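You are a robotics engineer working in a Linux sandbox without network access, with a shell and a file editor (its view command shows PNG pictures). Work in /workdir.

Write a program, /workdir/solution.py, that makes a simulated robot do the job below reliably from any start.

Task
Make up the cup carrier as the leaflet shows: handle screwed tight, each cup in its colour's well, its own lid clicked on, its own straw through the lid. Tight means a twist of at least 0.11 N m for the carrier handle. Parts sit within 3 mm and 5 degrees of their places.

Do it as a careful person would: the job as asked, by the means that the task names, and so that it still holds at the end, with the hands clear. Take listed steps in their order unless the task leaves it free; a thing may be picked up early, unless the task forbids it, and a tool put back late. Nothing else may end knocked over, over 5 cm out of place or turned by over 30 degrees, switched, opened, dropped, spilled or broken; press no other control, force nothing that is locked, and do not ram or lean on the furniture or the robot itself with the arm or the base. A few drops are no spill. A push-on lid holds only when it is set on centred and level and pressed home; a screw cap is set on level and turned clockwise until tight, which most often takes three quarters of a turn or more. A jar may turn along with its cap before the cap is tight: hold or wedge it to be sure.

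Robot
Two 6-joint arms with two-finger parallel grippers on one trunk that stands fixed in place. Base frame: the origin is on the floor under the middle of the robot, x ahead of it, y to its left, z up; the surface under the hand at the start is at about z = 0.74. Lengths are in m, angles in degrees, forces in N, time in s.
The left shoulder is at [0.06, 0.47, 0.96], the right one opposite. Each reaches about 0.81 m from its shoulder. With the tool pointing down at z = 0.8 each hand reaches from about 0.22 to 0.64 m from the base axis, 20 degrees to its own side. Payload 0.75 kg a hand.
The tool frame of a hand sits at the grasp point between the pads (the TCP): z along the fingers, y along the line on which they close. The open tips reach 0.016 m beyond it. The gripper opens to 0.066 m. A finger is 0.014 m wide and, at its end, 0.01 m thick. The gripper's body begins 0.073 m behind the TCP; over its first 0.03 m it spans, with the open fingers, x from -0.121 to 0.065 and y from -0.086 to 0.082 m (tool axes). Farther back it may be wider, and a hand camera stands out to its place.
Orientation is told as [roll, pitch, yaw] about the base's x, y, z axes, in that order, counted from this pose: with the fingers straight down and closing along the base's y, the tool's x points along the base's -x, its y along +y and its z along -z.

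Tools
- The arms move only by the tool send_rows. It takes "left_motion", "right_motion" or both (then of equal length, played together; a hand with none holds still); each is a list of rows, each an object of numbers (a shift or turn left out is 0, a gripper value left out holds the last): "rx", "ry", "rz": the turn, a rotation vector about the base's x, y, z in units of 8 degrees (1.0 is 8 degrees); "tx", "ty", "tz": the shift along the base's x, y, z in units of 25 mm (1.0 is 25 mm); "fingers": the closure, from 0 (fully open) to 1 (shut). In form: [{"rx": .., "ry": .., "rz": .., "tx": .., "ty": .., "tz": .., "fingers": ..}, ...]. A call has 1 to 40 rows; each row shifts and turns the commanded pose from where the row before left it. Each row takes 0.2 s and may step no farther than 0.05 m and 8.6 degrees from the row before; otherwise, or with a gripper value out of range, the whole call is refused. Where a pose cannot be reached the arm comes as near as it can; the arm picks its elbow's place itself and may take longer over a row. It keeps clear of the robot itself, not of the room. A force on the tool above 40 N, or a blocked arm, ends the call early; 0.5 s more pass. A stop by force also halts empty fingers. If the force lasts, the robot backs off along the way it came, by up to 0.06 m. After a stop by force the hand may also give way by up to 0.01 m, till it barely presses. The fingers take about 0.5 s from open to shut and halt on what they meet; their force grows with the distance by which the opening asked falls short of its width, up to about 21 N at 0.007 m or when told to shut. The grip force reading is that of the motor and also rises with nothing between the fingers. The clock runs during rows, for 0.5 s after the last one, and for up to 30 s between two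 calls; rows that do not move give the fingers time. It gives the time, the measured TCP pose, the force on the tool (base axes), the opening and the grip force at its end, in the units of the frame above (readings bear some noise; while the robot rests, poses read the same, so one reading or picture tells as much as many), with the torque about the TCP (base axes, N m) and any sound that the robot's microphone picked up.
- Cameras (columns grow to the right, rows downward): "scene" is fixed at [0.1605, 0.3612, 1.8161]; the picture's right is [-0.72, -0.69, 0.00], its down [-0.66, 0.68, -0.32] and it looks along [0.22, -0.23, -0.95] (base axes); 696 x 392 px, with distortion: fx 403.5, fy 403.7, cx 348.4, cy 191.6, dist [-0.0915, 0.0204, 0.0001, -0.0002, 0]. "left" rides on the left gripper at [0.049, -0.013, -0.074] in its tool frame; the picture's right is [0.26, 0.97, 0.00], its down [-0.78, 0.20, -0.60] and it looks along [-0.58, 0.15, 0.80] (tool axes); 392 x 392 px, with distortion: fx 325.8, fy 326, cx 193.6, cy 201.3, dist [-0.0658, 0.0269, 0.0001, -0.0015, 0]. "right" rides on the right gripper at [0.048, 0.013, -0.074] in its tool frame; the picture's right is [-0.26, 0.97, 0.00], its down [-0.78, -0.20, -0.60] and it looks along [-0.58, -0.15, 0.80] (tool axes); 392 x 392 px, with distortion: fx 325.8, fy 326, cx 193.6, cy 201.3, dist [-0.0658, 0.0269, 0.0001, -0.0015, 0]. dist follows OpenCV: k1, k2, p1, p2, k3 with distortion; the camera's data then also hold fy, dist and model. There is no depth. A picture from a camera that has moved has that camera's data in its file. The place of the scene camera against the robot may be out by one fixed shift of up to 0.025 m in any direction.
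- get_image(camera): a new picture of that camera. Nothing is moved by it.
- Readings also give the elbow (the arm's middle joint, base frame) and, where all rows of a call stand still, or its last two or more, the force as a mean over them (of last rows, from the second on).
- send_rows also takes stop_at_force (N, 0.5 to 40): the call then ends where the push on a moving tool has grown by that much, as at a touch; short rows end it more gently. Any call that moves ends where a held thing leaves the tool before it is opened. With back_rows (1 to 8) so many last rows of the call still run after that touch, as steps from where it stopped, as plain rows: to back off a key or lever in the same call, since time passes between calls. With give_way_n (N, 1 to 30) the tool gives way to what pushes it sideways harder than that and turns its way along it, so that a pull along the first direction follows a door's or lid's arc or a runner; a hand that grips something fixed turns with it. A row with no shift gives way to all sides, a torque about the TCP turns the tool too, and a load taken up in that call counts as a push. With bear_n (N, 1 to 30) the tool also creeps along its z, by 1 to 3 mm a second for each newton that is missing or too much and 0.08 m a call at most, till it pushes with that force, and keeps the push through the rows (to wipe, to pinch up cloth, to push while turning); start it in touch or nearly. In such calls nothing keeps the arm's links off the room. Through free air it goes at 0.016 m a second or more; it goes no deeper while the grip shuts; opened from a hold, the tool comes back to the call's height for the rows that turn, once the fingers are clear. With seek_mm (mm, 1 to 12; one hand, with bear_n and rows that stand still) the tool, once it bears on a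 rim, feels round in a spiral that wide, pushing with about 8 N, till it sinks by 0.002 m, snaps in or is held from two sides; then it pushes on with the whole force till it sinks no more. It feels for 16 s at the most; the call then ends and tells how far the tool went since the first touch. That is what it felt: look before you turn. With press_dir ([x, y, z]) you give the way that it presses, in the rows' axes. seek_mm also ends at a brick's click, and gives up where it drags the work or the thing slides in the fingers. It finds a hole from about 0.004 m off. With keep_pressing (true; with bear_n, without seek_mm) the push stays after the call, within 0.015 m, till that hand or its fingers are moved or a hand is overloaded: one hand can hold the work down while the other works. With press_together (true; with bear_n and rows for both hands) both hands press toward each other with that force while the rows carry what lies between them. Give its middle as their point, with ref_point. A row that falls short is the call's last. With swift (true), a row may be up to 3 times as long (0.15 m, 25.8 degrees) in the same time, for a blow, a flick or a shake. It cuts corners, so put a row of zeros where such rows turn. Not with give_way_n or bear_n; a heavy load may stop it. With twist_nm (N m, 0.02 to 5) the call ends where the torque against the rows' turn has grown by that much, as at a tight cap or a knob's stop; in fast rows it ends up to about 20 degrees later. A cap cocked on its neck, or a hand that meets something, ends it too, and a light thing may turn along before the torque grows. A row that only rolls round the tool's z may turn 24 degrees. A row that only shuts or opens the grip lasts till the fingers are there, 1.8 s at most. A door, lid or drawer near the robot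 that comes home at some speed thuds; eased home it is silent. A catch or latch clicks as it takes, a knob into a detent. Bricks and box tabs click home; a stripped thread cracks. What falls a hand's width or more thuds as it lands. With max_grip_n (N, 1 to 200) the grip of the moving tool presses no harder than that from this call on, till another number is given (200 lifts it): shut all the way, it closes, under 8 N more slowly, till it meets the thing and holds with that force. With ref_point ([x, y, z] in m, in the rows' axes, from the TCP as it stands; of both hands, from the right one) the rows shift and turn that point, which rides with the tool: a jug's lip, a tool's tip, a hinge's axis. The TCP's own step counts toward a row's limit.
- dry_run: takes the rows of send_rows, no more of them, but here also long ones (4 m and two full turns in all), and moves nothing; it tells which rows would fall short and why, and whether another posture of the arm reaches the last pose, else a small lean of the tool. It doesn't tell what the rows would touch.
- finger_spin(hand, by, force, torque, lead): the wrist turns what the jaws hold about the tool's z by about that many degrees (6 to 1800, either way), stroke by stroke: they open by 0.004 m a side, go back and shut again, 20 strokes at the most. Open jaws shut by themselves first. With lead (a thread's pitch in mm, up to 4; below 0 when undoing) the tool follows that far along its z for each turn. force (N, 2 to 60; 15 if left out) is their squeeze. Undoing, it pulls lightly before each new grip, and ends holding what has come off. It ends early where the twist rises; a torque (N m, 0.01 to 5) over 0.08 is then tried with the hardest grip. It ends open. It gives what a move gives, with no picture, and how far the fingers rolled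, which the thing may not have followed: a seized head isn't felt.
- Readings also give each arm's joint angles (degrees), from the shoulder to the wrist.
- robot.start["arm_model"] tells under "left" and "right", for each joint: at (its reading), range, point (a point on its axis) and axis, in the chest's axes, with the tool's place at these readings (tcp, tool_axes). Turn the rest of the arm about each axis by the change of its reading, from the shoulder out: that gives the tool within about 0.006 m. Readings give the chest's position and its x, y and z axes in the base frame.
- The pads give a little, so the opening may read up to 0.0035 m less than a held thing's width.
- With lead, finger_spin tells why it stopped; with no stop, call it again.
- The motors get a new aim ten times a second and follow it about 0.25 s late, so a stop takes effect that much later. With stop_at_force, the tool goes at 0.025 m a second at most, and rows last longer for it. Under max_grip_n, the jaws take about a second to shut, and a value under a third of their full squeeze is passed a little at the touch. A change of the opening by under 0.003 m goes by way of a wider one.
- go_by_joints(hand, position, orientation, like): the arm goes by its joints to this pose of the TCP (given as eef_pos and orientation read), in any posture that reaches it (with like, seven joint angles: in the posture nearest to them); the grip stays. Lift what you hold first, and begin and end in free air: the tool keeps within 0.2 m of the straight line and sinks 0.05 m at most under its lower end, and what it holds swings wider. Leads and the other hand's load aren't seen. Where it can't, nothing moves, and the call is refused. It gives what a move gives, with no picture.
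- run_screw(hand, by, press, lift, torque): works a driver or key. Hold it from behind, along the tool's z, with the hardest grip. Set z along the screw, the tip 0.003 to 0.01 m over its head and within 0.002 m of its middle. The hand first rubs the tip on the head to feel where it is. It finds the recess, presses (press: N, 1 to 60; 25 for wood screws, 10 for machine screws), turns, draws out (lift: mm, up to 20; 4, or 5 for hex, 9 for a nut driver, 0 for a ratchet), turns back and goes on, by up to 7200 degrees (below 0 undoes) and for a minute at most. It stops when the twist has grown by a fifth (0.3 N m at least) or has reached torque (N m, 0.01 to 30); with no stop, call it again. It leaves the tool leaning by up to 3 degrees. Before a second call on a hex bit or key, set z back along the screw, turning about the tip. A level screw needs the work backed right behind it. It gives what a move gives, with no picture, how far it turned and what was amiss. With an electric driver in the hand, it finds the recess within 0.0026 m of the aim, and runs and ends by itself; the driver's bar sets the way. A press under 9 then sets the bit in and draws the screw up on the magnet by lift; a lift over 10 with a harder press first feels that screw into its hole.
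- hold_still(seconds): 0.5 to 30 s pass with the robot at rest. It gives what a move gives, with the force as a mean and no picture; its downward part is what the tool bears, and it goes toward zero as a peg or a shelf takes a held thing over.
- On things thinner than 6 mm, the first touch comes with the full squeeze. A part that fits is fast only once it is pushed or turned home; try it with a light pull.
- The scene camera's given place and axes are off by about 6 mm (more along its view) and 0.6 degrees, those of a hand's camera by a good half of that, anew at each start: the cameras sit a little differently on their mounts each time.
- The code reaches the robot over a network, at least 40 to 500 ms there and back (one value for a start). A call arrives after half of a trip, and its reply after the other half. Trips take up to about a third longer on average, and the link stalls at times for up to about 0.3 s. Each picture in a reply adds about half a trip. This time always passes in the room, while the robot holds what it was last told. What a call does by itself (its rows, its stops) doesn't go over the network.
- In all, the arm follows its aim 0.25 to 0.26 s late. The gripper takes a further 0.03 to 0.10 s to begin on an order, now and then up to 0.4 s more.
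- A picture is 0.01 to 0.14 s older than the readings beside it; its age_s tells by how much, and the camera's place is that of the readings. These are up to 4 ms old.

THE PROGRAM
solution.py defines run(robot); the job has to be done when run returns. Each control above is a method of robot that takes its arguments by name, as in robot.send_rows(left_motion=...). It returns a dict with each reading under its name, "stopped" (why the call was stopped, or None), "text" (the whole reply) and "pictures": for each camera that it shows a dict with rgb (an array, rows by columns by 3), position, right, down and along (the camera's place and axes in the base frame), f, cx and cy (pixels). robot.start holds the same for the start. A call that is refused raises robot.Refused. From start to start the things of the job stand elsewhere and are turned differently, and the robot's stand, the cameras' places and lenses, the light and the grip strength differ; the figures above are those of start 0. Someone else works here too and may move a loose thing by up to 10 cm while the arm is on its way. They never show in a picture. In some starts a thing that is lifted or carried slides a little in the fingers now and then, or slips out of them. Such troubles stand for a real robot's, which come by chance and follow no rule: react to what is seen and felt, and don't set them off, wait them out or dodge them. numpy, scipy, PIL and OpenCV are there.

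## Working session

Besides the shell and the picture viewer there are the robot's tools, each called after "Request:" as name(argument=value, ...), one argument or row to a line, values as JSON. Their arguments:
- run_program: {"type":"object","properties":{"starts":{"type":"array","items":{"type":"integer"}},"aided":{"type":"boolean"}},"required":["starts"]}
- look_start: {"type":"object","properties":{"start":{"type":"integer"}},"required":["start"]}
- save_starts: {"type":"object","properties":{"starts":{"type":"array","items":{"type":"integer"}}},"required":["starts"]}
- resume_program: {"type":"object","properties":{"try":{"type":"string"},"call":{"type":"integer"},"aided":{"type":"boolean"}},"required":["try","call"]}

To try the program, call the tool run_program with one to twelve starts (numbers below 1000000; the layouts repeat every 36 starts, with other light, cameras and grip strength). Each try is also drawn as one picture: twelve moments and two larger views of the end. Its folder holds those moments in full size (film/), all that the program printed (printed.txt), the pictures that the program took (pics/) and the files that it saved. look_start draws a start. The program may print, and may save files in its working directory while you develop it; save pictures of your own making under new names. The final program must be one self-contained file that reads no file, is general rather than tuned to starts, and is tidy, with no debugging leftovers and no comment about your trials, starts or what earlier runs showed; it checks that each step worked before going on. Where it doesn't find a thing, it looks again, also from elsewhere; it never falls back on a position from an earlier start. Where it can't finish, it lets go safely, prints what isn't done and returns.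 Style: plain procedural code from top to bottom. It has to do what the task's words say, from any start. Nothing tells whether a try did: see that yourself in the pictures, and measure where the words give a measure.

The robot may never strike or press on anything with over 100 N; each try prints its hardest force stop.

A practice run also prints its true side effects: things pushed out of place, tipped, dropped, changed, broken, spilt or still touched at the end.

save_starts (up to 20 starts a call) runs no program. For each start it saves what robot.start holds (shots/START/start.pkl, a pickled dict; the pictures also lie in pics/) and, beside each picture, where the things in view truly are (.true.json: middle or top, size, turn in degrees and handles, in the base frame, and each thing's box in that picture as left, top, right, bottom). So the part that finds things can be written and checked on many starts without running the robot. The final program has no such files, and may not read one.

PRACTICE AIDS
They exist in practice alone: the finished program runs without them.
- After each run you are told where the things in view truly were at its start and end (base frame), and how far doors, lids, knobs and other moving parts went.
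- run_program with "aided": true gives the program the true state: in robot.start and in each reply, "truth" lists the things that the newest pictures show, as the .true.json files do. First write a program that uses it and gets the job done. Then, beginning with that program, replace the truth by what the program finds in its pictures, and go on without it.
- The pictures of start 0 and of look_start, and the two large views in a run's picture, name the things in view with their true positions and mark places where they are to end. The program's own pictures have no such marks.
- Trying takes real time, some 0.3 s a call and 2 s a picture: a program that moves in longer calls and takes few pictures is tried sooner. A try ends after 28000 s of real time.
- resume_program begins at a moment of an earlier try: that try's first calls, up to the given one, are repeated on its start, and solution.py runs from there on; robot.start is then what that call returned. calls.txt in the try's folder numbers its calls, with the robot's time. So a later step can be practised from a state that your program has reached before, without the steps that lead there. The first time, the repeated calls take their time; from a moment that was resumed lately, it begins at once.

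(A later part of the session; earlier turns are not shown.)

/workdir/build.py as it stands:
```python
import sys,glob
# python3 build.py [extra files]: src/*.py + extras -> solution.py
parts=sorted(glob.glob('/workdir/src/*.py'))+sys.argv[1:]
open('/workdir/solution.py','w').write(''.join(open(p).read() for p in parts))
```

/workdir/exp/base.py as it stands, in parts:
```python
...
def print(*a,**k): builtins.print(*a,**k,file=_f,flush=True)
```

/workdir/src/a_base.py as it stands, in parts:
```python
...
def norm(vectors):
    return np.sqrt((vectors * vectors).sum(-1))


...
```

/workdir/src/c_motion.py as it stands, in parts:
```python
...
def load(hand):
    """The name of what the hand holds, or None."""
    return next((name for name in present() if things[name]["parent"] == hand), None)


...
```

```bash
cd /workdir; cat src/g_job.py dev/wrap.py exp/x8.py dev/sum.sh
```

```text
# ---------------------------------------------------------------- taking stock again

def free_hand(hand):
    """After a setback, lifts what the hand still holds, or else opens it and backs it off."""
    if load(hand) and not holds(hand):
        del things[load(hand)]
    if load(hand) and arms[hand]["plans"]:
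        glide(hand, shift(z=max(DROP[kind(load(hand))] - height(load(hand)), 0)) @ where(hand), free=False)
    elif not load(hand) and "grip" in arms[hand] and arms[hand]["gap"] < arms[hand]["grip"]["opening"] - 0.004:
        release(hand)
    arms[hand]["plans"] = []


def check_places(pictures):
    """Finds the carrier again if it has moved, and forgets the loose things that most pictures do not show where they were."""
    gone = []
    for name in present():
        if name in state["done"]:
            fasten(name)
        else:
            loosen(name, wobble(name, 0.002, 1))
        verdicts = [observe(name, picture) for picture in pictures]
        if verdicts.count(False) <= verdicts.count(True) or things[name]["parent"] in HANDS:
            continue
        if name != "carrier":
            gone.append(name)
        elif (pose := search(name, pictures)) is not None:
            attach(name, None, pose, wobble(name, 0.003, 2))
    for name in reversed(gone):
        if all(things[other]["parent"] != name for other in present()) and not (name == "handle" and state["screwed"] > np.pi):
            del things[name]


def look_again(spot):
    """Looks round spot, then ever wider until all parts are found, and notes which of them are in place."""
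    hands = [hand for hand in HANDS if not load(hand)]
    for hand in hands:
        park(hand)
    keep_out["unknown"] = block((0.2, 2), (-2, 2), TABLE + 0.21)
    pictures = []
    try:
        for radius, count in ((0.08, 2), (0.2, 3), (0.4, 5)):
            spots = chance.normal([*spot[:2], TABLE + 0.05], [radius / 2, radius, 0.04], (100, 3)).clip((0.25, -0.55, TABLE), (0.8, 0.8, 1))
            for hand in hands:
                look_around(hand, spots, pictures, count)
                park(hand)
            pictures.append(shoot("scene camera"))
            check_places(pictures)
            take_stock(["tray"] + PARTS, pictures)
            if all(name in things for name in PARTS):
                break
    finally:
        del keep_out["unknown"]
    note_rack()
    state["done"] = {name for name in PARTS if seated(name)}
    for name in PARTS:
        parent = seat(name)[0] if name in state["done"] else None
        if name in things and things[name]["parent"] not in (parent, *HANDS):
            attach(name, parent, where(name), wobble(name, 0.002, 1.5))


# ---------------------------------------------------------------- the job

def due():
    """The parts that are still to be mounted in the first open step of the leaflet."""
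    return next(filter(None, ([name for name in step if name not in state["done"]] for step in STEPS)), [])


def deliver(hand, name):
    """Mounts a held part; if this grip will not do, passes it to the other hand or puts it down."""
    if name in due() and state["tries"] % 3 != 2:
        merit, stages = plan_placing(hand, name, seat_pose(name), DROP[kind(name)])
        if merit > -1.5 - state["tries"]:
            return install(hand, name, stages)
    values = grip_values(name)[OTHER[hand]]
    merit, stages = plan_put_down(hand, name, values)
    if merit < -2:
        other_merit, *plan = plan_handover(hand, name, values)
        if other_merit - 2 > merit:
            return hand_over(hand, name, *plan)
    if stages is None:
        raise Setback(f"there is no room to put the {name} down")
    return put_down(hand, name, stages)


def work():
    """Takes the next step. False if none is left."""
    state["spot"] = where("carrier")[:3, 3]
    for hand in HANDS:
        if load(hand):
            deliver(hand, load(hand))
            return True
    if "handle" in state["done"] and not state["tight"]:
        screw_tight()
    elif due():
        names = [name for name in due() if name in things]
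        if not names:
            raise Setback(f"the {due()[0]} is not to be seen")
        for name in names:
            if kind(name) == "straw" and where(name)[2, 2] < 0.5 and chance.random() < 0.5:    # either end will do for its top
                attach(name, None, where(name) @ shift(z=STRAW) @ turn(0, np.pi), wobble(name, 0.002, 2))
        angle, name = plan_step(names)
        turn_carrier(angle)
        state["spot"] = where(name)[:3, 3]
        pick(name)
    else:
        look_again(state["spot"])
        return bool(due())
    return True


def leave():
    """Puts down whatever is still held, and takes both arms away."""
    for hand in HANDS:
        try:
            free_hand(hand)
            if name := load(hand):
                stages = plan_put_down(hand, name, np.full(len(GRIPS[kind(name)]), -np.inf))[1]
                if stages is not None:
                    put_down(hand, name, stages)
            park(hand)
        except (Setback, state["robot"].Refused) as setback:
            print(f"While leaving: {setback}")


def run(robot):
    begin(robot)
    upset, progress = False, 0
    for _ in range(80):
        try:
            if "places" not in state:
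                survey(calibrate())
            elif upset:
                for hand in HANDS:
                    free_hand(hand)
                look_again(state["spot"])
            upset = False
            if not work():
                break
        except (Setback, robot.Refused) as setback:
            print(f"Setback: {setback}")
            upset, state["tries"] = True, state["tries"] + 1
        if len(state["done"]) > progress:
            progress, state["tries"] = len(state["done"]), 0
        if state["tries"] > 7:
            break
    leave()
    undone = [name for name in PARTS if name not in state["done"] or name == "handle" and not state["tight"]]
    print("Not done: " + ", ".join(undone) if undone else "The carrier is made up.")


# ======== dev wrapper (not in the final program)
import pickle as _pk, time as _tm, builtins as _bi, traceback as _tb, copy as _cp, os as _os
np.set_printoptions(precision=2, suppress=True, linewidth=200)
_logf = None
_REC = []
_TRUTH = {}
_SEEN = {}
_T0 = _tm.time()
def L(*a):
    global _logf
    if _logf is None: _logf = open('log.txt', 'w')
    _bi.print('[%d %.0fs]' % (len(_REC), _tm.time() - _T0), *a, file=_logf, flush=True)
def snapshot():
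    return _cp.deepcopy(dict(state={k: v for k, v in state.items() if k not in ('robot', 'reply')}, arms=arms, things=things, fixtures=fixtures, keep_out=keep_out))
class _Robot:
    def __init__(s, robot): s.r = robot; s.start = robot.start; s.Refused = robot.Refused
    def __getattr__(s, name):
        def f(**k):
            r = getattr(s.r, name)(**k)
            rec = dict(name=name, k=k, r={a: b for a, b in r.items() if a != 'text'}, text=r.get('text', '')[-400:])
            _REC.append(rec)
            if name == 'get_image':
                rec['snap'] = snapshot()
                for t in r.get('truth', []): _TRUTH.setdefault(t['name'], []).append((len(_REC), t))
            if r.get('stopped'): L('STOP', r['stopped'])
            if r.get('heard'): L('HEARD', r['heard'])
            hard = r.get('hardest press of base, trunk or arm so far')
            if hard and hard != _SEEN.get('hard'): L('ARMPRESS', hard); _SEEN['hard'] = hard
            return r
        return f
_TN = {'carrier': 'cup carrier', 'handle': 'carrier handle', 'cup': 'juice cup', 'lid': 'cup lid', 'straw': 'cup straw', 'tray': 'scrap tray'}
_HALF = {'carrier': .023, 'handle': .1, 'cup': .059, 'lid': .011, 'straw': .0875, 'tray': .015}
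def truth_error(name):
    if kind(name) not in _HALF: return ''
    T = where(name); c = put(T, np.array([[0, 0, _HALF[kind(name)]]]))[0]
    tilt = np.degrees(np.arccos(np.clip(T[2, 2], -1, 1)))
    l = _TRUTH.get(_TN[kind(name)], [])
    if not l: return '%s tilt %.1f' % (c * 1e3, tilt)
    n, t = min(l, key=lambda e: norm(np.array(e[1]['centre']) - c) + 0.0005 * min(len(_REC) - e[0], 30))
    return '%s err %s tilt %.1f/%s yaw %s age %d' % ((c * 1e3).round(1), ((c - t['centre']) * 1e3).round(1), tilt, t['tilt'], t['yaw'], len(_REC) - n)
def report():
    for name in present(): L('  ', name, things[name]['parent'], truth_error(name))
_observe = observe
def observe(name, picture, *a):
    r = _observe(name, picture, *a)
    if r is not None: L('    obs', picture['camera'][:5], name, r, '%.2f/%d' % _LASTFIT[0], truth_error(name))
    return r
_fit = fit
_LASTFIT = [(0, 0)]
def fit(*a):
    r = _fit(*a); _LASTFIT[0] = (r['share'], r['seen']); return r
_follow = follow
def follow(hand, path, free=True, **o):
    r = _follow(hand, path, free, **o)
    L('  move', hand, len(path), 'err', (where(hand) - tool(hand, path[-1]))[:3, 3] * 1e3, 'dq', (joints(hand) - path[-1]) / DEG, 'q', (joints(hand) / DEG).round(), 'F', state['reply'][hand + '_contact_force'])
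    return r
def wrapped(job):
    def run(robot):
        global _T0
        _T0 = _tm.time()
        try: job(_Robot(robot))
        except Exception:
            L(_tb.format_exc()); _bi.print(_tb.format_exc()[-600:])
        report(); checkpoint('end'); _REC.append(dict(name='end', snap=snapshot(), start=robot.start))
        _pk.dump(_REC, open('rec.pkl', 'wb'))
    return run
def checkpoint(label):
    "save the state so that a later try can resume here"
    L('CHECKPOINT', label, 'call', _BASE[0] + len(_REC))
    _pk.dump((_BASE[0] + len(_REC), snapshot(), state['reply'], _TRUTH), open('cp_%s.pkl' % label, 'wb'))
_BASE = [0]
def resume(robot, path):
    n, snap, reply, truth = _pk.load(open(path, 'rb')); _BASE[0] = n
    for k, t in (('state', state), ('arms', arms), ('things', things), ('fixtures', fixtures), ('keep_out', keep_out)): t.clear(); t.update(snap.get(k, {}))
    state.update(robot=robot, reply=reply); note(robot.hold_still(seconds=0.5))
    _TRUTH.update({k: [(0, t) for _, t in l[-8:]] for k, l in truth.items()})
def rel(name, base):
    T = inverse(where(base)) @ where(name)
    return '%s in %s: %s tilt %.1f' % (name, base, (T[:3, 3] * 1e3).round(1), np.degrees(np.arccos(min(T[2, 2], 1))))
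def status(hand):
    r = state['reply']
    return '%s gap %.1f grip %.1f F %s T %s' % (hand, r[hand + '_finger_gap'] * 1e3, r[hand + '_grasp_force'], r[hand + '_contact_force'], r[hand + '_torque'])
_set_fingers = set_fingers
def set_fingers(hand, gap):
    _set_fingers(hand, gap); L('  fingers', gap, status(hand))
def _logged(name, after):
    f = globals()[name]
    def g(*a, **k):
        try: r = f(*a, **k)
        except Setback as e:
            if not getattr(e, 'told', 0): L('== SETBACK in', name, e); e.told = 1
            raise
        s = after(r, *a)
        if s: L('==', name, s)
        return r
    globals()[name] = g
def _grip(g): return 'h%.0f t%.0f' % (1e3 * put(g['tool'], np.array([[.003, 0, .006]]))[0, 2], np.degrees(np.arctan2(g['tool'][0, 2], -g['tool'][2, 2])))
_logged('survey', lambda r, *a: (report(), checkpoint('survey')) and 'missing %s' % [n for n in PARTS if n not in things])
_logged('plan_step', lambda r, *a: '%.0f %s' % (r[0] / DEG, r[1]))
_logged('plan_stroke', lambda r, *a: '%s %s q %s %.0f' % (r[0], _grip(r[1]), (r[2][0] / DEG).round(), r[3] / DEG))
_logged('stroke', lambda r, *a: 'along %.0f pried %d total %.0f %s | %s' % (r[0] / DEG, r[1], state['screwed'] / DEG, rel('handle', 'carrier'), truth_error('carrier')))
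_logged('close_on', lambda r, h, n, g, st: '%s %s %s gap %.1f q %s' % (h, n, _grip(g), arms[h]['gap'] * 1e3, (joints(h) / DEG).round()) if things[n]['parent'] != 'carrier' else '')
_logged('hover', lambda r, h, n: '%s q %s' % (rel(n, seat(n)[0]), (joints(h) / DEG).round()))
_logged('lower', lambda r, h, n, above: '%.1f: %.1f %s' % (above * 1e3, r * 1e3, rel(n, seat(n)[0])))
_logged('press', lambda r, h, n, f: '%.1f %s' % (height(n) * 1e3, rel(n, seat(n)[0])))
_logged('install', lambda r, h, n, st: 'DONE %s | %s' % (rel(n, seat(n)[0]), truth_error(n)))
_logged('put_down', lambda r, h, n, st: truth_error(n))
_logged('hand_over', lambda r, h, n, *a: truth_error(n))
_logged('look_again', lambda r, *a: report() or 'missing %s done %d' % ([n for n in PARTS if n not in things], len(state['done'])))
for _n in ('work', 'free_hand', 'pick'): _logged(_n, lambda *a: '')
_ease_off = ease_off
def ease_off(hand):
    L('=  before easing', status(hand)); _ease_off(hand)
run = wrapped(run)
#!/bin/bash
# short digest of a run's log
grep "==\|HEARD\|STOP\|ARMPRESS\|Error" /workdir/runs/$1/log.txt | grep -v "plan_stroke\|plan_step 0 " | sed -e 's/ in [a-z]* *[a-z]*: / /' -e 's/== //' -e 's/; the commanded.*//' -e 's/  */ /g' -e 's/ yaw.*//' | cut -c1-${2:-110}
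```

```bash
cd /workdir; python3 build.py dev/wrap.py exp/x8.py && python3 -c "import solution" && echo ok
```

```text
ok
```

Request:
run_program(
  starts=[54,50],
  aided=true,
)

```text
start 54: the program ran to its end; ended at 1465 s after 498 calls; force stops 0; side effects: none; picture: runs/027_start54/film.png
truly, at the start (base frame, m): cup carrier middle [0.442, 0.194, 0.763], turned -99.0 degrees; juice cup middle [0.399, 0.636, 0.778], turned -25.0 degrees; cup straw middle [0.426, -0.074, 0.835], turned -92.0 degrees; juice cup middle [0.657, 0.453, 0.763], turned -78.0 degrees; cup straw middle [0.518, -0.012, 0.835], turned -92.0 degrees; juice cup middle [0.501, 0.553, 0.807], turned 97.0 degrees; cup straw middle [0.428, -0.004, 0.835], turned -92.0 degrees; carrier handle middle [0.411, -0.163, 0.848], turned 157.0 degrees; cup lid middle [0.295, 0.373, 0.759], turned -61.0 degrees; cup lid middle [0.579, -0.098, 0.758], turned -27.0 degrees; cup lid middle [0.281, -0.088, 0.759], turned 12.0 degrees; lid board middle [0.416, -0.078, 0.764], turned -92.0 degrees; cup board middle [0.417, 0.444, 0.744], turned -91.0 degrees; carrier leaflet middle [0.695, 0.17, 0.873], turned -91.0 degrees
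truly, at the end (base frame, m): cup carrier middle [0.442, 0.196, 0.763], turned -104.0 degrees; juice cup middle [0.425, 0.256, 0.813], turned 93.0 degrees; cup straw middle [0.425, 0.255, 0.845], turned -172.0 degrees; juice cup middle [0.398, 0.152, 0.813], turned 62.0 degrees; cup straw middle [0.399, 0.152, 0.846], turned -36.0 degrees; juice cup middle [0.501, 0.181, 0.813], turned -5.0 degrees; cup straw middle [0.502, 0.18, 0.846], turned 171.0 degrees; carrier handle middle [0.442, 0.196, 0.854], turned 97.0 degrees; cup lid middle [0.425, 0.256, 0.876], turned 74.0 degrees; cup lid middle [0.398, 0.152, 0.876], turned 37.0 degrees; cup lid middle [0.501, 0.181, 0.876], turned -24.0 degrees; cup board middle [0.417, 0.444, 0.744], turned -91.0 degrees
Setback: the left arm was stopped: stopped in row 7 (left hand): the held thing left the tool; the commanded pose is now the measured one
The carrier is made up.

start 50: the program ran to its end; ended at 1952 s after 855 calls; force stops 0; side effects: none; picture: runs/027_start50/film.png
truly, at the start (base frame, m): cup carrier middle [0.588, 0.027, 0.763], turned 172.0 degrees; juice cup middle [0.654, 0.484, 0.778], turned -173.0 degrees; cup straw middle [0.54, -0.229, 0.835], turned -86.0 degrees; juice cup middle [0.558, 0.19, 0.807], turned -74.0 degrees; cup straw middle [0.625, -0.158, 0.835], turned -86.0 degrees; juice cup middle [0.644, 0.229, 0.807], turned 96.0 degrees; cup straw middle [0.535, -0.159, 0.835], turned -86.0 degrees; carrier handle middle [0.562, -0.34, 0.848], turned 120.0 degrees; cup lid middle [0.42, 0.264, 0.759], turned 131.0 degrees; cup lid middle [0.388, -0.16, 0.759], turned -154.0 degrees; cup lid middle [0.469, -0.335, 0.759], turned 99.0 degrees; fresh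 cartridge middle [0.59, 0.818, 0.825], turned -90.0 degrees; filter hood middle [0.59, 0.855, 0.839], turned -90.0 degrees; scrap tray middle [0.585, 0.611, 0.755], turned -90.0 degrees; fresh cartridge middle [0.59, 0.892, 0.825], turned -90.0 degrees; water filter middle [0.585, 0.834, 0.828], turned -90.0 degrees
truly, at the end (base frame, m): cup carrier middle [0.598, 0.038, 0.763], turned -59.0 degrees; juice cup middle [0.542, 0.067, 0.813], turned 103.0 degrees; cup straw middle [0.542, 0.067, 0.845], turned -170.0 degrees; juice cup middle [0.6, -0.025, 0.813], turned 55.0 degrees; cup straw middle [0.6, -0.026, 0.846], turned -86.0 degrees; juice cup middle [0.651, 0.072, 0.813], turned -58.0 degrees; cup straw middle [0.649, 0.072, 0.846], turned 84.0 degrees; carrier handle middle [0.598, 0.038, 0.854], turned -80.0 degrees; cup lid middle [0.542, 0.067, 0.876], turned 28.0 degrees; cup lid middle [0.6, -0.025, 0.876], turned 133.0 degrees; cup lid middle [0.651, 0.072, 0.876], turned -31.0 degrees
Setback: the left arm cannot reach
Setback: the left arm cannot reach
The carrier is made up.
```

```bash
cd /workdir; dev/sum.sh 027_start54 130 | grep -v "hover\|lower 0.0" | head -90
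```

```text
[57 224s] survey missing []
[64 266s] close_on left handle h181 t-60 gap 29.0 q [-65. 49. 56. 48. 23. 124.]
[65 269s] STOP stopped in row 7 (left hand): the held thing left the tool
[65 269s] SETBACK in pick the left arm was stopped: stopped in row 7 (left hand): the held thing left the tool
[80 318s] look_again missing [] done 0
[87 339s] close_on left handle h181 t-60 gap 28.8 q [-65. 48. 58. 49. 22. 123.]
[102 406s] lower 5.5: 6.9 handle [-0.4 -0.2 20.4] tilt 0.1
[105 411s] press 7.0 handle [-1.9 -0. 20.5] tilt 0.6
[111 422s] install DONE handle [ 0.3 0.1 15.5] tilt 0.2 | [443.8 196.5 855.8] err [ 1.8 2.5 -2.2] tilt 0.4/0
[125 459s] stroke along -0 pried 0 total 300 handle [ 0. -0. 15.5] tilt 0.0 | [443. 196. 762.8] err [ 1. 2. -0.2] tilt 0.3/0
[140 501s] stroke along -0 pried 0 total 570 handle [ 0. 0. 15.5] tilt 0.0 | [442.9 195.7 762.6] err [ 0.9 1.7 -0.4] tilt 0.4/0
[154 550s] stroke along -0 pried 0 total 840 handle [ 0. -0. 15.5] tilt 0.0 | [442.8 196.3 762.7] err [ 0.8 2.3 -0.3] tilt 0.4/0
[168 594s] stroke along 0 pried 0 total 1020 handle [-0. 0. 15.5] tilt 0.0 | [442.6 195.4 762.7] err [ 0.6 1.4 -0.3] tilt 0.3/0
[177 617s] STOP stopped in row 16 (left hand): the torque grew by the amount asked
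[182 624s] stroke along 5 pried 1 total 1085 handle [-0. -0. 15.5] tilt 0.0 | [442.2 197.5 762.6] err [ 0.2 1.5 -0.4] tilt 0.1/0
[193 647s] close_on left red cup h111 t-45 gap 50.3 q [ 44. 35. 96. -22. 68. 142.]
[205 691s] lower 23.5: 23.3 red cup [-54.8 -31.5 36.8] tilt 0.2
[207 694s] lower 42.5: 41.3 red cup [-55.1 -30.5 54.8] tilt 0.1
[215 718s] lower 23.5: 23.5 red cup [-55. -30. 37.] tilt 0.1
[224 735s] install DONE red cup [-53.9 -32.1 14.2] tilt 0.2 | [423.7 257.6 813.7] err [-1.3 1.6 0.7] tilt 0.5/0
[234 758s] close_on left blue cup h110 t0 gap 50.7 q [ 12. 24. 94. -1. 61. -105.]
[245 806s] lower 23.5: 23.2 blue cup [ 0.1 61.6 36.7] tilt 0.2
[254 823s] install DONE blue cup [-0.3 62.5 14. ] tilt 0.1 | [501.5 183.4 813.7] err [-0.5 2.4 0.7] tilt 0.4/0
[262 845s] close_on left green cup h26 t-120 gap 43.5 q [ 3. 40. 97. -60. 14. -127.]
[273 888s] close_on right green cup h87 t-60 gap 48.2 q [ 47. 22. 83. 20. 31. -50.]
[276 896s] hand_over [ 452.8 16.4 1003. ] err [-1.2 0.4 4. ] tilt 103.6/103
[287 943s] lower 23.5: 23.9 green cup [ 54.5 -30.5 37.4] tilt 0.2
[295 958s] install DONE green cup [ 54.1 -31.8 13.7] tilt 0.0 | [396.6 152.7 812.9] err [-1.4 0.7 -0.1] tilt 0.3/0
[304 983s] close_on left red lid h24 t-20 gap 20.8 q [-21. 21. 126. -2. 53. -3.]
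[315 1032s] lower 1.0: 1.8 red lid [ 0.2 -0.5 113.5] tilt 0.1
[316 1035s] HEARD snap
[317 1036s] press -0.2 red lid [ 2. 2.1 111.5] tilt 0.9
[321 1043s] install DONE red lid [ 0.3 0.1 111. ] tilt 0.1 | [425.3 259.3 876.6] err [0.3 3.3 0.6] tilt 0.4/0
[330 1067s] close_on left blue lid h24 t-30 gap 20.8 q [ -65. 45. 81. -23. 27. -144.]
[341 1115s] lower 1.0: 1.4 blue lid [ 0.4 -0.3 113.1] tilt 0.1
[342 1118s] HEARD snap
[343 1120s] press -2.1 blue lid [ 4.2 -0.4 109.6] tilt 2.8
[347 1126s] install DONE blue lid [ -0. -0. 111.5] tilt 0.3 | [501.5 183.2 876.9] err [0.5 2.2 0.9] tilt 0.3/0
[355 1148s] close_on right green lid h24 t50 gap 20.9 q [ 40. 51. 72. -30. 25. 51.]
[368 1198s] HEARD snap
[368 1198s] lower 1.0: 0.5 green lid [ -0.1 0.4 112.2] tilt 0.2
[370 1202s] press -1.2 green lid [ 1.1 2.6 110.5] tilt 1.5
[374 1209s] install DONE green lid [ 0.3 0.1 111.7] tilt 0.0 | [397.4 153.6 876.7] err [-0.6 1.6 0.7] tilt 0.3/0
[383 1234s] close_on left red straw h160 t-45 gap 6.5 q [-64. 43. 64. 39. 42. 121.]
[395 1277s] lower 121.0: 120.8 red straw [-0.3 1.2 12.8] tilt 0.2
[410 1314s] install DONE red straw [ -3.1 0.5 -107. ] tilt 1.3 | [424.4 257.2 846.1] err [-0.6 2.2 1.1] tilt 0.9/0
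[420 1339s] close_on left blue straw h160 t-45 gap 6.8 q [-63. 36. 78. 49. 47. 99.]
[432 1386s] lower 121.0: 121.1 blue straw [-0.2 -0.7 13.1] tilt 0.0
[447 1422s] install DONE blue straw [ -0. -0. -108.] tilt 0.0 | [501.6 184.4 845.8] err [-0.4 4.4 -0.2] tilt 0.5/0
[457 1450s] close_on left green straw h160 t-45 gap 6.4 q [-52. 42. 64. 31. 37. 135.]
[469 1492s] lower 121.0: 121.5 green straw [ 0.6 -0.5 13.5] tilt 0.1
[484 1529s] install DONE green straw [ 4.6 4.6 -105.7] tilt 2.8 | [400.8 154.3 847.4] err [1.8 2.3 1.4] tilt 3.0/1
[498 1576s] look_again missing [] done 10
```

```bash
cd /workdir; dev/sum.sh 027_start50 130 | grep -v "hover\|lower 0.0" | head -120
```

```text
[59 209s] survey missing []
[67 240s] close_on right handle h181 t-75 gap 30.8 q [ 32. 25. 114. -110. 55. -39.]
[82 299s] lower 5.5: 6.3 handle [-0.5 0. 19.8] tilt 0.4
[85 304s] press 6.2 handle [ 0.8 0.8 19.7] tilt 0.4
[90 312s] install DONE handle [-0.3 -0.3 19.4] tilt 0.5 | [595.5 26. 859. ] err [ 7.5 -2. 1. ] tilt 0.6/0
[107 344s] stroke along -1 pried 0 total 76 handle [ 0. -0. 15.5] tilt 0.0 | [593.2 27.3 762.4] err [ 6.2 -0.7 -0.6] tilt 0.2/0
[120 370s] stroke along 0 pried 0 total 151 handle [ 0. -0. 15.5] tilt 0.0 | [593. 27.3 762.5] err [ 6. -0.7 -0.5] tilt 0.2/0
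[133 391s] stroke along 0 pried 0 total 212 handle [-0. 0. 15.5] tilt 0.0 | [592.7 27.2 762.6] err [ 5.7 -0.8 -0.4] tilt 0.3/0
[146 414s] stroke along 0 pried 0 total 287 handle [ 0. 0. 15.5] tilt 0.0 | [592.1 27.1 762.7] err [ 6.1 -0.9 -0.3] tilt 0.3/0
[160 437s] stroke along -0 pried 0 total 347 handle [ 0. 0. 15.5] tilt 0.0 | [592.1 27.1 762.8] err [ 6.1 -0.9 -0.2] tilt 0.3/0
[176 466s] stroke along 0 pried 0 total 422 handle [ 0. 0. 15.5] tilt 0.0 | [591.7 27.1 762.9] err [ 5.7 -0.9 -0.1] tilt 0.4/0
[189 487s] stroke along 0 pried 0 total 482 handle [ 0. 0. 15.5] tilt 0.0 | [591.4 27.1 762.9] err [ 5.4 -0.9 -0.1] tilt 0.4/0
[202 513s] stroke along -0 pried 0 total 558 handle [-0. -0. 15.5] tilt 0.0 | [591.4 27.4 762.9] err [ 5.4 -0.6 -0.1] tilt 0.5/0
[216 543s] stroke along 0 pried 0 total 618 handle [-0. -0. 15.5] tilt 0.0 | [590.8 27.7 762.9] err [ 5.8 -0.3 -0.1] tilt 0.5/0
[229 572s] stroke along 0 pried 0 total 678 handle [-0. 0. 15.5] tilt 0.0 | [590.8 27.7 762.9] err [ 5.8 -0.3 -0.1] tilt 0.5/0
[242 599s] stroke along 0 pried 0 total 753 handle [-0. -0. 15.5] tilt 0.0 | [590.4 27.4 763. ] err [ 6.4 -0.6 -0. ] tilt 0.5/0
[255 624s] stroke along 0 pried 0 total 828 handle [ 0. 0. 15.5] tilt 0.0 | [590. 27.3 763. ] err [ 6. -0.7 -0. ] tilt 0.5/0
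[269 650s] stroke along 0 pried 0 total 889 handle [ 0. 0. 15.5] tilt 0.0 | [589.8 27.3 762.9] err [ 5.8 -0.7 -0.1] tilt 0.6/0
[283 674s] stroke along 0 pried 0 total 964 handle [-0. 0. 15.5] tilt 0.0 | [589.8 27.2 762.9] err [ 5.8 -0.8 -0.1] tilt 0.6/0
[296 694s] stroke along -1 pried 0 total 1021 handle [ 0. 0. 15.5] tilt 0.0 | [590.4 28.1 762.8] err [ 6.4 -0.9 -0.2] tilt 0.6/0
[311 723s] stroke along -0 pried 0 total 1081 handle [ 0. 0. 15.5] tilt 0.0 | [590.4 27.9 762.8] err [ 6.4 -0.1 -0.2] tilt 0.6/0
[324 745s] stroke along 12 pried 0 total 1145 handle [-0. -0. 15.5] tilt 0.0 | [588.5 30.3 762.8] err [ 6.5 -0.7 -0.2] tilt 0.6/0
[333 763s] close_on left green cup h111 t-45 gap 50.5 q [-41. 39. 81. 53. 48. 89.]
[344 798s] lower 23.5: 22.9 green cup [ 54.1 -32. 36.4] tilt 0.1
[353 815s] install DONE green cup [ 53.9 -31.4 13.7] tilt 0.1 | [550.5 79.7 811.9] err [ 5.5 -0.3 -1.1] tilt 0.6/0
[353 822s] plan_step 80 blue cup
[360 840s] SETBACK in close_on the left arm cannot reach
[372 878s] look_again missing [] done 2
[372 885s] plan_step 80 blue cup
[385 916s] stroke along 56 pried 0 total 1168 handle [ 0. 0. 15.5] tilt 0.0 | [596.7 34. 762.2] err [ 5.7 -1. -0.8] tilt 0.6/0
[398 937s] stroke along 4 pried 0 total 1187 handle [ 0. -0. 15.5] tilt 0.0 | [596.7 32.9 762.3] err [ 5.7 -1.1 -0.7] tilt 0.6/0
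[410 960s] stroke along 20 pried 0 total 1187 handle [-0. -0. 15.5] tilt 0.0 | [596.1 27.4 762.8] err [ 5.1 -1.6 -0.2] tilt 0.5/0
[418 973s] close_on left blue cup h111 t-45 gap 49.9 q [ -15. 42. 75. -46. 32. -113.]
[429 1015s] lower 23.5: 22.3 blue cup [ 1. 63.4 35.8] tilt 0.2
[438 1030s] install DONE blue cup [-0.2 62.1 13.5] tilt 0.2 | [535.7 39.1 812.1] err [ 4.7 0.1 -0.9] tilt 0.4/0
[438 1033s] plan_step 120 red cup
[454 1068s] stroke along 59 pried 0 total 1187 handle [ 0. -0. 15.5] tilt 0.0 | [594.9 30.8 762.4] err [ 4.9 -1.2 -0.6] tilt 0.4/0
[468 1095s] stroke along 55 pried 0 total 1192 handle [-0. -0. 15.5] tilt 0.0 | [599.5 30.6 762.4] err [ 5.5 -1.4 -0.6] tilt 0.4/0
[477 1111s] close_on left red cup h87 t-60 gap 48.0 q [ 9. 54. 57. -20. 57. 121.]
[490 1155s] lower 23.5: 24.8 red cup [-54.5 -32.7 38.3] tilt 0.4
[498 1168s] install DONE red cup [-52.7 -31.4 13.4] tilt 0.2 | [538.8 34.2 812. ] err [ 5.8 0.2 -1. ] tilt 0.2/0
[506 1187s] close_on left red lid h24 t-40 gap 19.1 q [-47. 41. 95. 41. 67. 45.]
[519 1246s] lower 1.0: 1.8 red lid [ -0.3 -0.4 113.5] tilt 0.1
[520 1249s] HEARD snap
[521 1250s] press -0.2 red lid [ -2.8 0.5 111.5] tilt 1.7
[525 1256s] install DONE red lid [ -0.2 0.2 111.6] tilt 0.2 | [538.6 33.9 875.8] err [ 6.6 -0.1 -0.2] tilt 0.6/0
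[533 1276s] close_on right green lid h24 t50 gap 19.2 q [ 22. 39. 109. 73. 53. -138.]
[545 1327s] lower 1.0: 0.8 green lid [ -0.6 0.7 112.5] tilt 0.2
[546 1330s] HEARD snap
[547 1331s] press -3.4 green lid [ 2.6 3.6 108.3] tilt 1.4
[551 1337s] install DONE green lid [ -0. 0.1 111.2] tilt 0.2 | [628.2 -25.2 875.5] err [ 5.2 -1.2 -0.5] tilt 0.2/0
[551 1340s] plan_step 200 blue lid
[567 1374s] stroke along 45 pried 0 total 1207 handle [-0. 0. 15.5] tilt 0.0 | [593.1 25.2 762.2] err [ 5.1 -1.8 -0.8] tilt 0.4/0
[580 1400s] stroke along 46 pried 0 total 1235 handle [ 0. 0. 15.5] tilt 0.0 | [599.3 31.8 762.1] err [ 5.3 -1.2 -0.9] tilt 0.5/0
[588 1413s] SETBACK in stroke the left arm cannot reach
[602 1458s] look_again missing [] done 6
[602 1461s] plan_step 80 blue lid
[619 1494s] stroke along 47 pried 0 total 1248 handle [ 0. 0. 15.5] tilt 0.0 | [592.3 28.2 761.9] err [ 5.3 -1.8 -1.1] tilt 0.3/0
[632 1517s] stroke along 30 pried 0 total 1248 handle [ 0. 0. 15.5] tilt 0.0 | [595.4 28.1 761.3] err [ 5.4 -1.9 -1.7] tilt 0.4/0
[642 1535s] close_on right blue lid h24 t-40 gap 19.4 q [ 37. 35. 109. -57. 50. -51.]
[655 1593s] lower 1.0: 1.7 blue lid [ 0.5 0.2 113.4] tilt 0.0
[656 1597s] HEARD snap
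[657 1598s] press -0.6 blue lid [ -1.2 -2.8 111.1] tilt 1.5
[661 1605s] install DONE blue lid [ 0. -0. 111.7] tilt 0.2 | [571.9 -30.8 875.6] err [ 3.9 -1.8 -0.4] tilt 0.4/0
[669 1628s] close_on right blue straw h160 t-60 gap 6.3 q [ 50. 35. 87. -74. 57. -68.]
[681 1669s] lower 121.0: 116.3 blue straw [-0.4 -0.1 8.3] tilt 0.3
[696 1700s] install DONE blue straw [ 0. 0. -108.] tilt 0.0 | [572.1 -29.2 844.4] err [ 2.1 -1.2 -1.6] tilt 0.7/2
[696 1714s] plan_step 160 red straw
[712 1753s] stroke along 61 pried 0 total 1262 handle [ 0. 0. 15.5] tilt 0.0 | [601.9 35.1 762. ] err [ 4.9 -1.9 -1. ] tilt 0.2/0
[728 1784s] stroke along 48 pried 0 total 1273 handle [ 0. 0. 15.5] tilt 0.0 | [596.5 29.7 762. ] err [ 4.5 -1.3 -1. ] tilt 0.1/0
[741 1811s] stroke along 45 pried 0 total 1279 handle [-0. 0. 15.5] tilt 0.0 | [595.1 27.1 761.8] err [ 4.1 -1.9 -1.2] tilt 0.1/0
[749 1830s] close_on right red straw h160 t-60 gap 6.4 q [ 7. 36. 86. 68. 68. 65.]
[760 1873s] lower 121.0: 119.0 red straw [ 0.1 -0.3 11. ] tilt 0.1
[775 1915s] install DONE red straw [ -0. -0.2 -108. ] tilt 0.1 | [545.5 -10.1 844.5] err [ 3.5 -1.1 -0.5] tilt 0.3/0
[775 1921s] plan_step 80 green straw
[792 1953s] stroke along 34 pried 0 total 1305 handle [-0. 0. 15.5] tilt 0.0 | [597.7 30.2 762.2] err [ 4.7 -1.8 -0.8] tilt 0.2/0
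[806 1979s] stroke along 33 pried 0 total 1316 handle [ 0. 0. 15.5] tilt 0.0 | [602.3 36. 762.2] err [ 4.3 -2. -0.8] tilt 0.2/0
[815 1997s] close_on right green straw h160 t-60 gap 6.8 q [18. 40. 78. 78. 37. 80.]
[827 2040s] lower 121.0: 120.5 green straw [ 0.6 0.5 12.5] tilt 0.2
[842 2076s] install DONE green straw [ 0.3 0.5 -106.6] tilt 0.1 | [604.2 -27.9 846.1] err [ 4.2 -1.9 0.1] tilt 0.3/0
[855 2117s] look_again missing [] done 10
```

View /workdir/runs/027_start54/film.png

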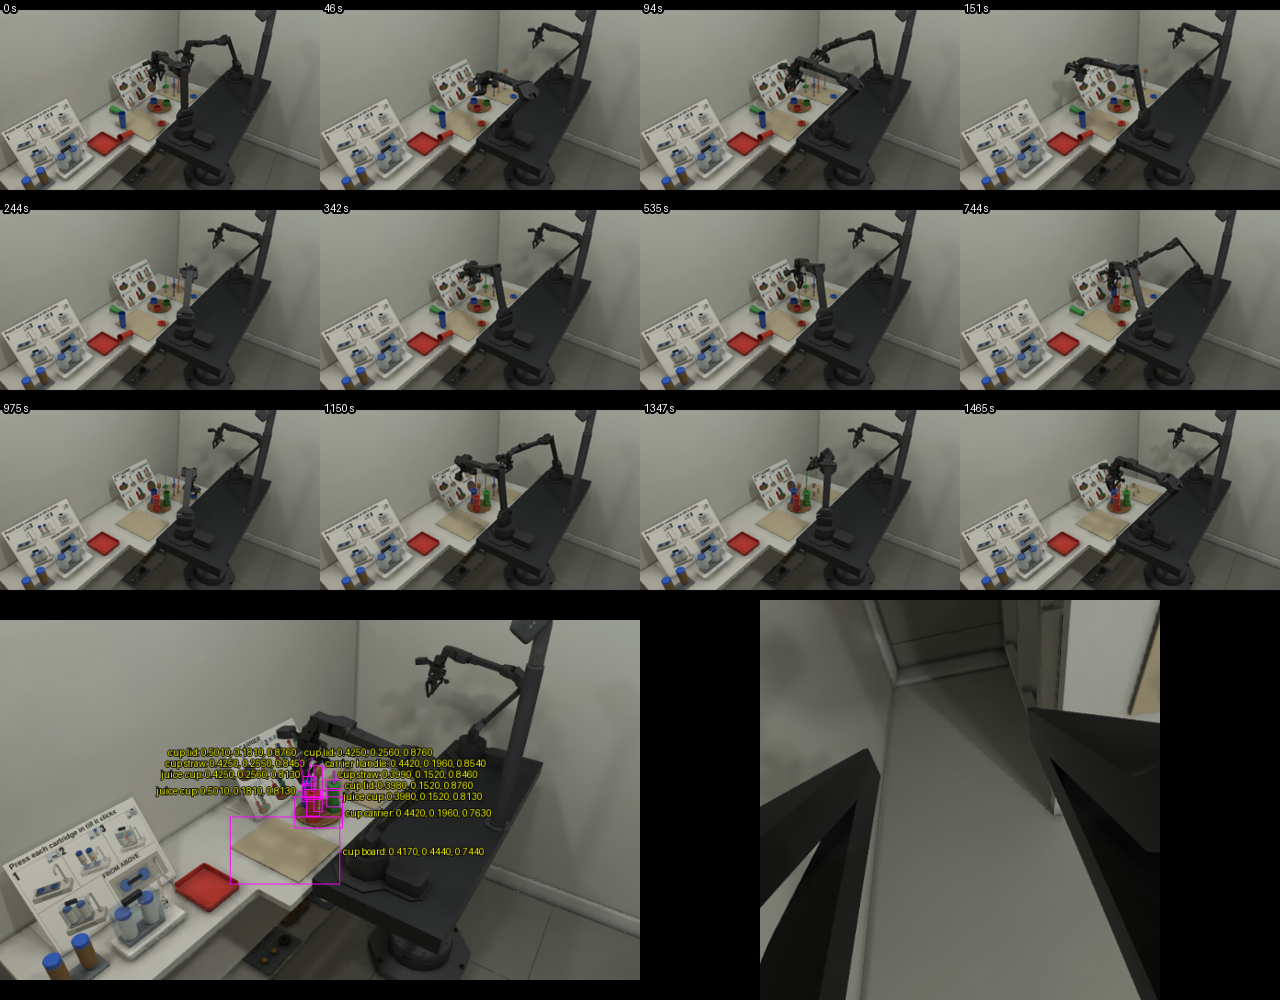

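```bash
cd /workdir; cat > dev/t44.py <<'E'
import sys,pickle,numpy as np
R=pickle.load(open('/workdir/runs/%s/rec.pkl'%sys.argv[1],'rb'))
last=None;out=[]
for i,r in enumerate(R):
    t=r.get('r',{}).get('truth')
    if r['name']!='get_image' or not t: continue
    d={x['name']:x for x in t}
    if 'cup carrier' in d and 'carrier handle' in d:
        c,h=d['cup carrier'],d['carrier handle']
        if np.linalg.norm(np.array(c['centre'][:2])-h['centre'][:2])>0.01: continue
        v=(round((h['yaw']-c['yaw'])%360),round(h['centre'][2]*1e3,1))
        if last is None or abs(v[0]-last[0])>1 or abs(v[1]-last[1])>0.6: out.append('%d:%d/%.0f(c%d)'%(i,*v,c['yaw']))
        last=v
print(' '.join(out))
E
python3 dev/t44.py 027_start50; python3 dev/t44.py 027_start54; grep -n "before easing" runs/027_start50/log.txt | sed -n 14,32p | cut -c1-150; grep "plan_stroke" runs/027_start50/log.txt | tail -18 | cut -c1-120
```

```text
69:353/879(c172) 72:353/880(c172) 74:353/881(c172) 76:353/882(c172) 80:353/875(c172) 82:353/858(c172) 85:355/858(c171) 105:278/858(c171) 118:202/857(c171) 131:143/857(c171) 144:68/857(c170) 158:8/857(c170) 174:291/857(c170) 187:233/856(c170) 200:156/856(c170) 214:97/856(c170) 227:37/856(c170) 240:322/855(c169) 253:246/855(c169) 267:187/855(c169) 281:109/855(c169) 294:53/854(c170) 309:354/854(c170) 322:339/854(c158)
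90:202/884(c-99) 93:202/885(c-99) 100:202/875(c-99) 102:202/858(c-99) 124:261/857(c-99) 139:352/856(c-99) 153:81/855(c-99) 167:262/854(c-99) 181:201/854(c-104)
441:[264 643s] =  before easing left gap 29.1 grip 33.3 F [4.7, -4.7, 5.1] T [-0.34, -0.06, 0.15]
456:[278 669s] =  before easing left gap 30.4 grip 33.2 F [-0.4, -0.5, 5.9] T [0.13, 0.25, 0.11]
470:[291 689s] =  before easing left gap 29.3 grip 32.9 F [-7.2, 4.5, 2.1] T [-0.02, 0.08, 0.07]
486:[306 717s] =  before easing left gap 30.8 grip 32.6 F [-0.6, -0.5, 4.2] T [-0.42, -0.01, 0.01]
500:[319 739s] =  before easing left gap 29.5 grip 33.0 F [1.6, -1.8, 3.1] T [-0.23, -0.02, 0.66]
541:[346 803s] =  before easing left gap 50.5 grip 33.2 F [-5.2, 4.7, -2.1] T [-0.19, -0.11, -0.15]
634:[380 909s] =  before easing left gap 28.7 grip 33.3 F [-1.5, 0.2, -5.7] T [-0.28, -0.15, 0.0]
648:[393 931s] =  before easing left gap 28.9 grip 26.3 F [1.1, -0.8, -4.5] T [-0.13, 0.02, 0.11]
671:[406 954s] =  before easing left gap 30.8 grip 33.3 F [-1.0, 0.9, -6.4] T [-0.09, -0.03, 0.08]
708:[431 1019s] =  before easing left gap 49.9 grip 33.0 F [-0.6, 0.1, -0.2] T [-0.08, -0.07, 0.14]
735:[449 1061s] =  before easing left gap 29.2 grip 33.3 F [4.9, -1.7, -3.2] T [0.16, 0.14, -0.1]
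750:[463 1089s] =  before easing left gap 28.9 grip 33.2 F [5.5, -1.8, -5.2] T [0.15, -0.02, 0.03]
790:[492 1159s] =  before easing left gap 48.0 grip 33.2 F [3.0, -4.4, -2.1] T [0.03, 0.09, 0.04]
837:[520 1249s] =  before easing left gap 19.2 grip 33.2 F [2.7, -1.0, 17.3] T [-0.11, -0.44, -0.14]
886:[546 1330s] =  before easing right gap 19.2 grip 33.4 F [5.7, 4.1, 15.1] T [0.51, -0.22, -0.03]
917:[562 1367s] =  before easing left gap 30.4 grip 32.8 F [-5.0, 2.3, -6.9] T [-0.36, -0.06, 0.01]
932:[575 1393s] =  before easing left gap 29.0 grip 27.0 F [-4.5, 1.9, -4.8] T [-0.22, -0.06, 0.15]
1036:[614 1487s] =  before easing left gap 30.8 grip 33.0 F [-13.6, 10.0, -4.3] T [-0.09, -0.06, 0.06]
1054:[627 1510s] =  before easing left gap 30.6 grip 32.2 F [2.1, -1.3, -6.4] T [0.17, -0.08, 0.17]
[296 695s] == plan_stroke left h182 t90 q [-53.  54.  65. -68. -55.  54.] 60
[311 724s] == plan_stroke left h182 t90 q [-55.  61.  51. -79. -63.  66.] 75
[353 822s] == plan_stroke left h181 t45 q [-48.  53.  38.  35.  58. -57.] 75
[372 885s] == plan_stroke left h182 t90 q [-55.  59.  55. -77. -63.  63.] 80
[385 916s] == plan_stroke left h182 t90 q [-50.  51.  71. -58. -50.  45.] 24
[398 938s] == plan_stroke left h181 t-60 q [ -35.   41.   71.  -58.   18. -115.] 20
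[438 1034s] == plan_stroke left h181 t45 q [-47.  53.  38.  32.  55. -49.] 60
[454 1069s] == plan_stroke left h182 t90 q [-48.  48.  78. -44. -45.  34.] 60
[551 1341s] == plan_stroke left h181 t45 q [-47.  58.  29.  33.  62. -51.] 60
[567 1374s] == plan_stroke left h182 t90 q [-53.  55.  62. -69. -55.  56.] 75
[580 1400s] == plan_stroke left h181 t45 q [-45.  51.  42.  28.  50. -42.] 60
[602 1462s] == plan_stroke left h181 t45 q [-48.  59.  28.  34.  63. -53.] 60
[619 1494s] == plan_stroke left h181 t75 q [ -36.   41.   80. -141.   19.  146.] 30
[696 1715s] == plan_stroke left h182 t90 q [-52.  54.  67. -63. -53.  52.] 75
[712 1754s] == plan_stroke left h181 t45 q [-46.  54.  36.  32.  56. -50.] 60
[728 1784s] == plan_stroke left h181 t45 q [-47.  54.  37.  33.  56. -50.] 51
[775 1921s] == plan_stroke left h181 t45 q [-46.  53.  40.  31.  53. -48.] 60
[792 1953s] == plan_stroke left h181 t45 q [-45.  51.  43.  29.  49. -43.] 45
```

```bash
cd /workdir; grep -n "" runs/027_start54/log.txt | grep -A32 "== lower 121.0: 121.5 green" | cut -c1-150 | sed -e 's/^[0-9]*://' -e 's/ yaw.*//' -e 's/  */ /g' | head -50; python3 - <<'E'
import pickle,numpy as np
for run in ('027_start54','027_start50'):
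    R=pickle.load(open('/workdir/runs/%s/rec.pkl'%run,'rb'))[:-1]
    rows=sum(len(r['k'].get('left_motion') or r['k'].get('right_motion')) for r in R if r['name']=='send_rows')
    print(run,{n:sum(r['name']==n for r in R) for n in set(r['name'] for r in R)},'rows',rows,rows*.2,'end',R[-1]['r']['time_s'])
E
```

```text
[469 1492s] == lower 121.0: 121.5 green straw in green lid: [ 0.6 -0.5 13.5] tilt 0.1
[470 1494s] obs right green straw True 1.00/76 [397. 153.3 966.8] err [-1. 1.3 1.8] tilt 0.4/0
[471 1502s] move left 25 err [ 0.86 -1.38 1.81] dq [-0.01 0.11 -0.54 -0.03 0.3 0.16] q [-61. 25. 92. 47. 72. 67.] F [0.7, -0.7, -0.8]
[471 1502s] == lower 0.0: 1.8 green straw in green lid: [ 2. 0.2 -106.2] tilt 0.1
[471 1502s] = before easing left gap 6.4 grip 26.5 F [0.7, -0.7, -0.8] T [0.05, 0.02, 0.02]
[474 1507s] fingers 0.034 left gap 34.2 grip 0.0 F [-1.5, 3.9, -1.4] T [-0.1, -0.03, -0.17]
[475 1509s] move left 8 err [-0.81 -1.1 0.33] dq [-0.08 0.13 -0.38 -0.27 0.27 0.01] q [-67. 23. 86. 43. 82. 69.] F [0.8, -0.5, -1.3]
[478 1516s] move right 19 err [-0.05 0.09 -0.42] dq [ 0.02 0.14 -0.32 -0.72 0.25 0.61] q [ 45. 30. 105. 67. 41. -65.] F [-2.9, -2.6, -0.6
[479 1517s] obs right green straw True 1.00/41 [398.4 152.9 847. ] err [-0.6 0.9 1. ] tilt 0.9/1
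[480 1522s] move right 15 err [ 1.08 0.77 -0.21] dq [-0. 0.25 -0.44 0.01 -0.08 0.19] q [39. 58. 51. 71. 77. 33.] F [-5.9, -4.0, 0.0]
[481 1523s] obs right green straw True 0.98/41 [399.6 155.1 847.2] err [0.6 3.1 1.2] tilt 1.1/1
[482 1526s] move right 12 err [1.49 0.54 3.7 ] dq [ 0.03 -0.22 -0.33 -0.34 -0.32 0.32] q [ 35. 62. 35. 69. 66. 109.] F [-11.2, -7.1, -0.7]
[483 1527s] obs right green straw True 0.88/16 [399.5 155.5 848.2] err [0.5 3.5 2.2] tilt 1.1/1
[484 1528s] obs right carrier True 0.88/113 [442.8 197.6 763.7] err [0.8 1.6 0.7] tilt 0.4/0
[484 1528s] obs right handle True 0.94/53 [442.6 198. 858. ] err [0.6 2. 4. ] tilt 1.3/0
[484 1529s] obs right red cup True 0.96/27 [425.8 258.9 813.2] err [0.8 2.9 0.2] tilt 0.4/0
[484 1529s] obs right red lid True 1.00/23 [425.3 259.1 876.7] err [0.3 3.1 0.7] tilt 0.5/0
[484 1529s] obs right green cup True 0.99/25 [398.7 154.4 813.5] err [0.7 2.4 0.5] tilt 0.4/0
[484 1529s] obs right green lid True 0.95/38 [398.5 154.3 876.7] err [0.5 2.3 0.7] tilt 0.2/0
[484 1529s] obs right green straw True 1.00/15 [400.9 154.2 847.4] err [1.9 2.2 1.4] tilt 3.0/1
[484 1529s] obs right blue cup True 0.84/28 [502.9 183.8 813.8] err [1.9 2.8 0.8] tilt 0.4/0
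[484 1529s] obs right blue lid True 0.97/63 [502.6 183.7 877.2] err [1.6 2.7 1.2] tilt 0.5/0
[484 1529s] == install DONE green straw in green lid: [ 4.6 4.6 -105.7] tilt 2.8 | [400.8 154.3 847.4] err [1.8 2.3 1.4] tilt 3.0/1
[485 1534s] move left 24 err [-0.24 -1.15 0.62] dq [-0.34 0.09 -0.21 0.06 0.31 -0.19] q [ 5. -35. 115. 0. 85. -0.] F [0.2, -0.3, -0.7]
[486 1537s] move right 23 err [-1.12 -0.66 -0.17] dq [ 0.08 -0.17 0.12 -0.25 0.14 0.5 ] q [ 5. -35. 115. -0. 85. 1.] F [-2.3, -1.8, -1.8
[487 1544s] move left 25 err [ 0.34 -1.35 0.24] dq [-0.28 0.03 0.05 -0.21 -0.34 0.01] q [ -6. -32. 136. -38. 41. -132.] F [1.2, -1.9, 
[489 1547s] move left 15 err [1.72 0.56 2.79] dq [ 0.32 0.04 -0.59 -0.51 0.29 0.19] q [ -60. 26. 58. 15. 67. -151.] F [-3.5, 4.3, -2.
[491 1552s] move left 23 err [-0.13 -1.35 0.33] dq [-0.72 0.01 -0.08 0.43 0.15 -0.7 ] q [ 4. -35. 115. 0. 85. -1.] F [1.4, 0.2, 0.2]
[492 1558s] move right 18 err [1.86 0.14 0.47] dq [-0.15 0.24 -0.47 -0. 0.21 -0.05] q [ 47. 24. 72. 24. 67. -47.] F [3.9, 3.2, 1.9]
[494 1563s] move right 21 err [0.92 1.44 2.48] dq [-0.16 0.14 -0.8 0.28 0.23 -0.7 ] q [ 95. 51. 47. -41. 76. 46.] F [-0.6, 2.2, 0.0]
[497 1571s] move right 38 err [-0.54 0.89 -1.4 ] dq [ 0.48 -0.08 0.31 -0.27 -0.15 0.7 ] q [ 5. -35. 115. -0. 85. 1.] F [-0.1, -0.8, -2.2
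[498 1573s] obs left carrier True 0.95/155 [443.2 196.9 763.7] err [1.2 0.9 0.7] tilt 0.2/0
[498 1573s] obs left carrier True 0.87/83 [443.2 197.9 763.3] err [1.2 1.9 0.3] tilt 0.2/0Traceback (most recent call last):
  File "<stdin>", line 5, in <module>
KeyError: 'time_s'
```

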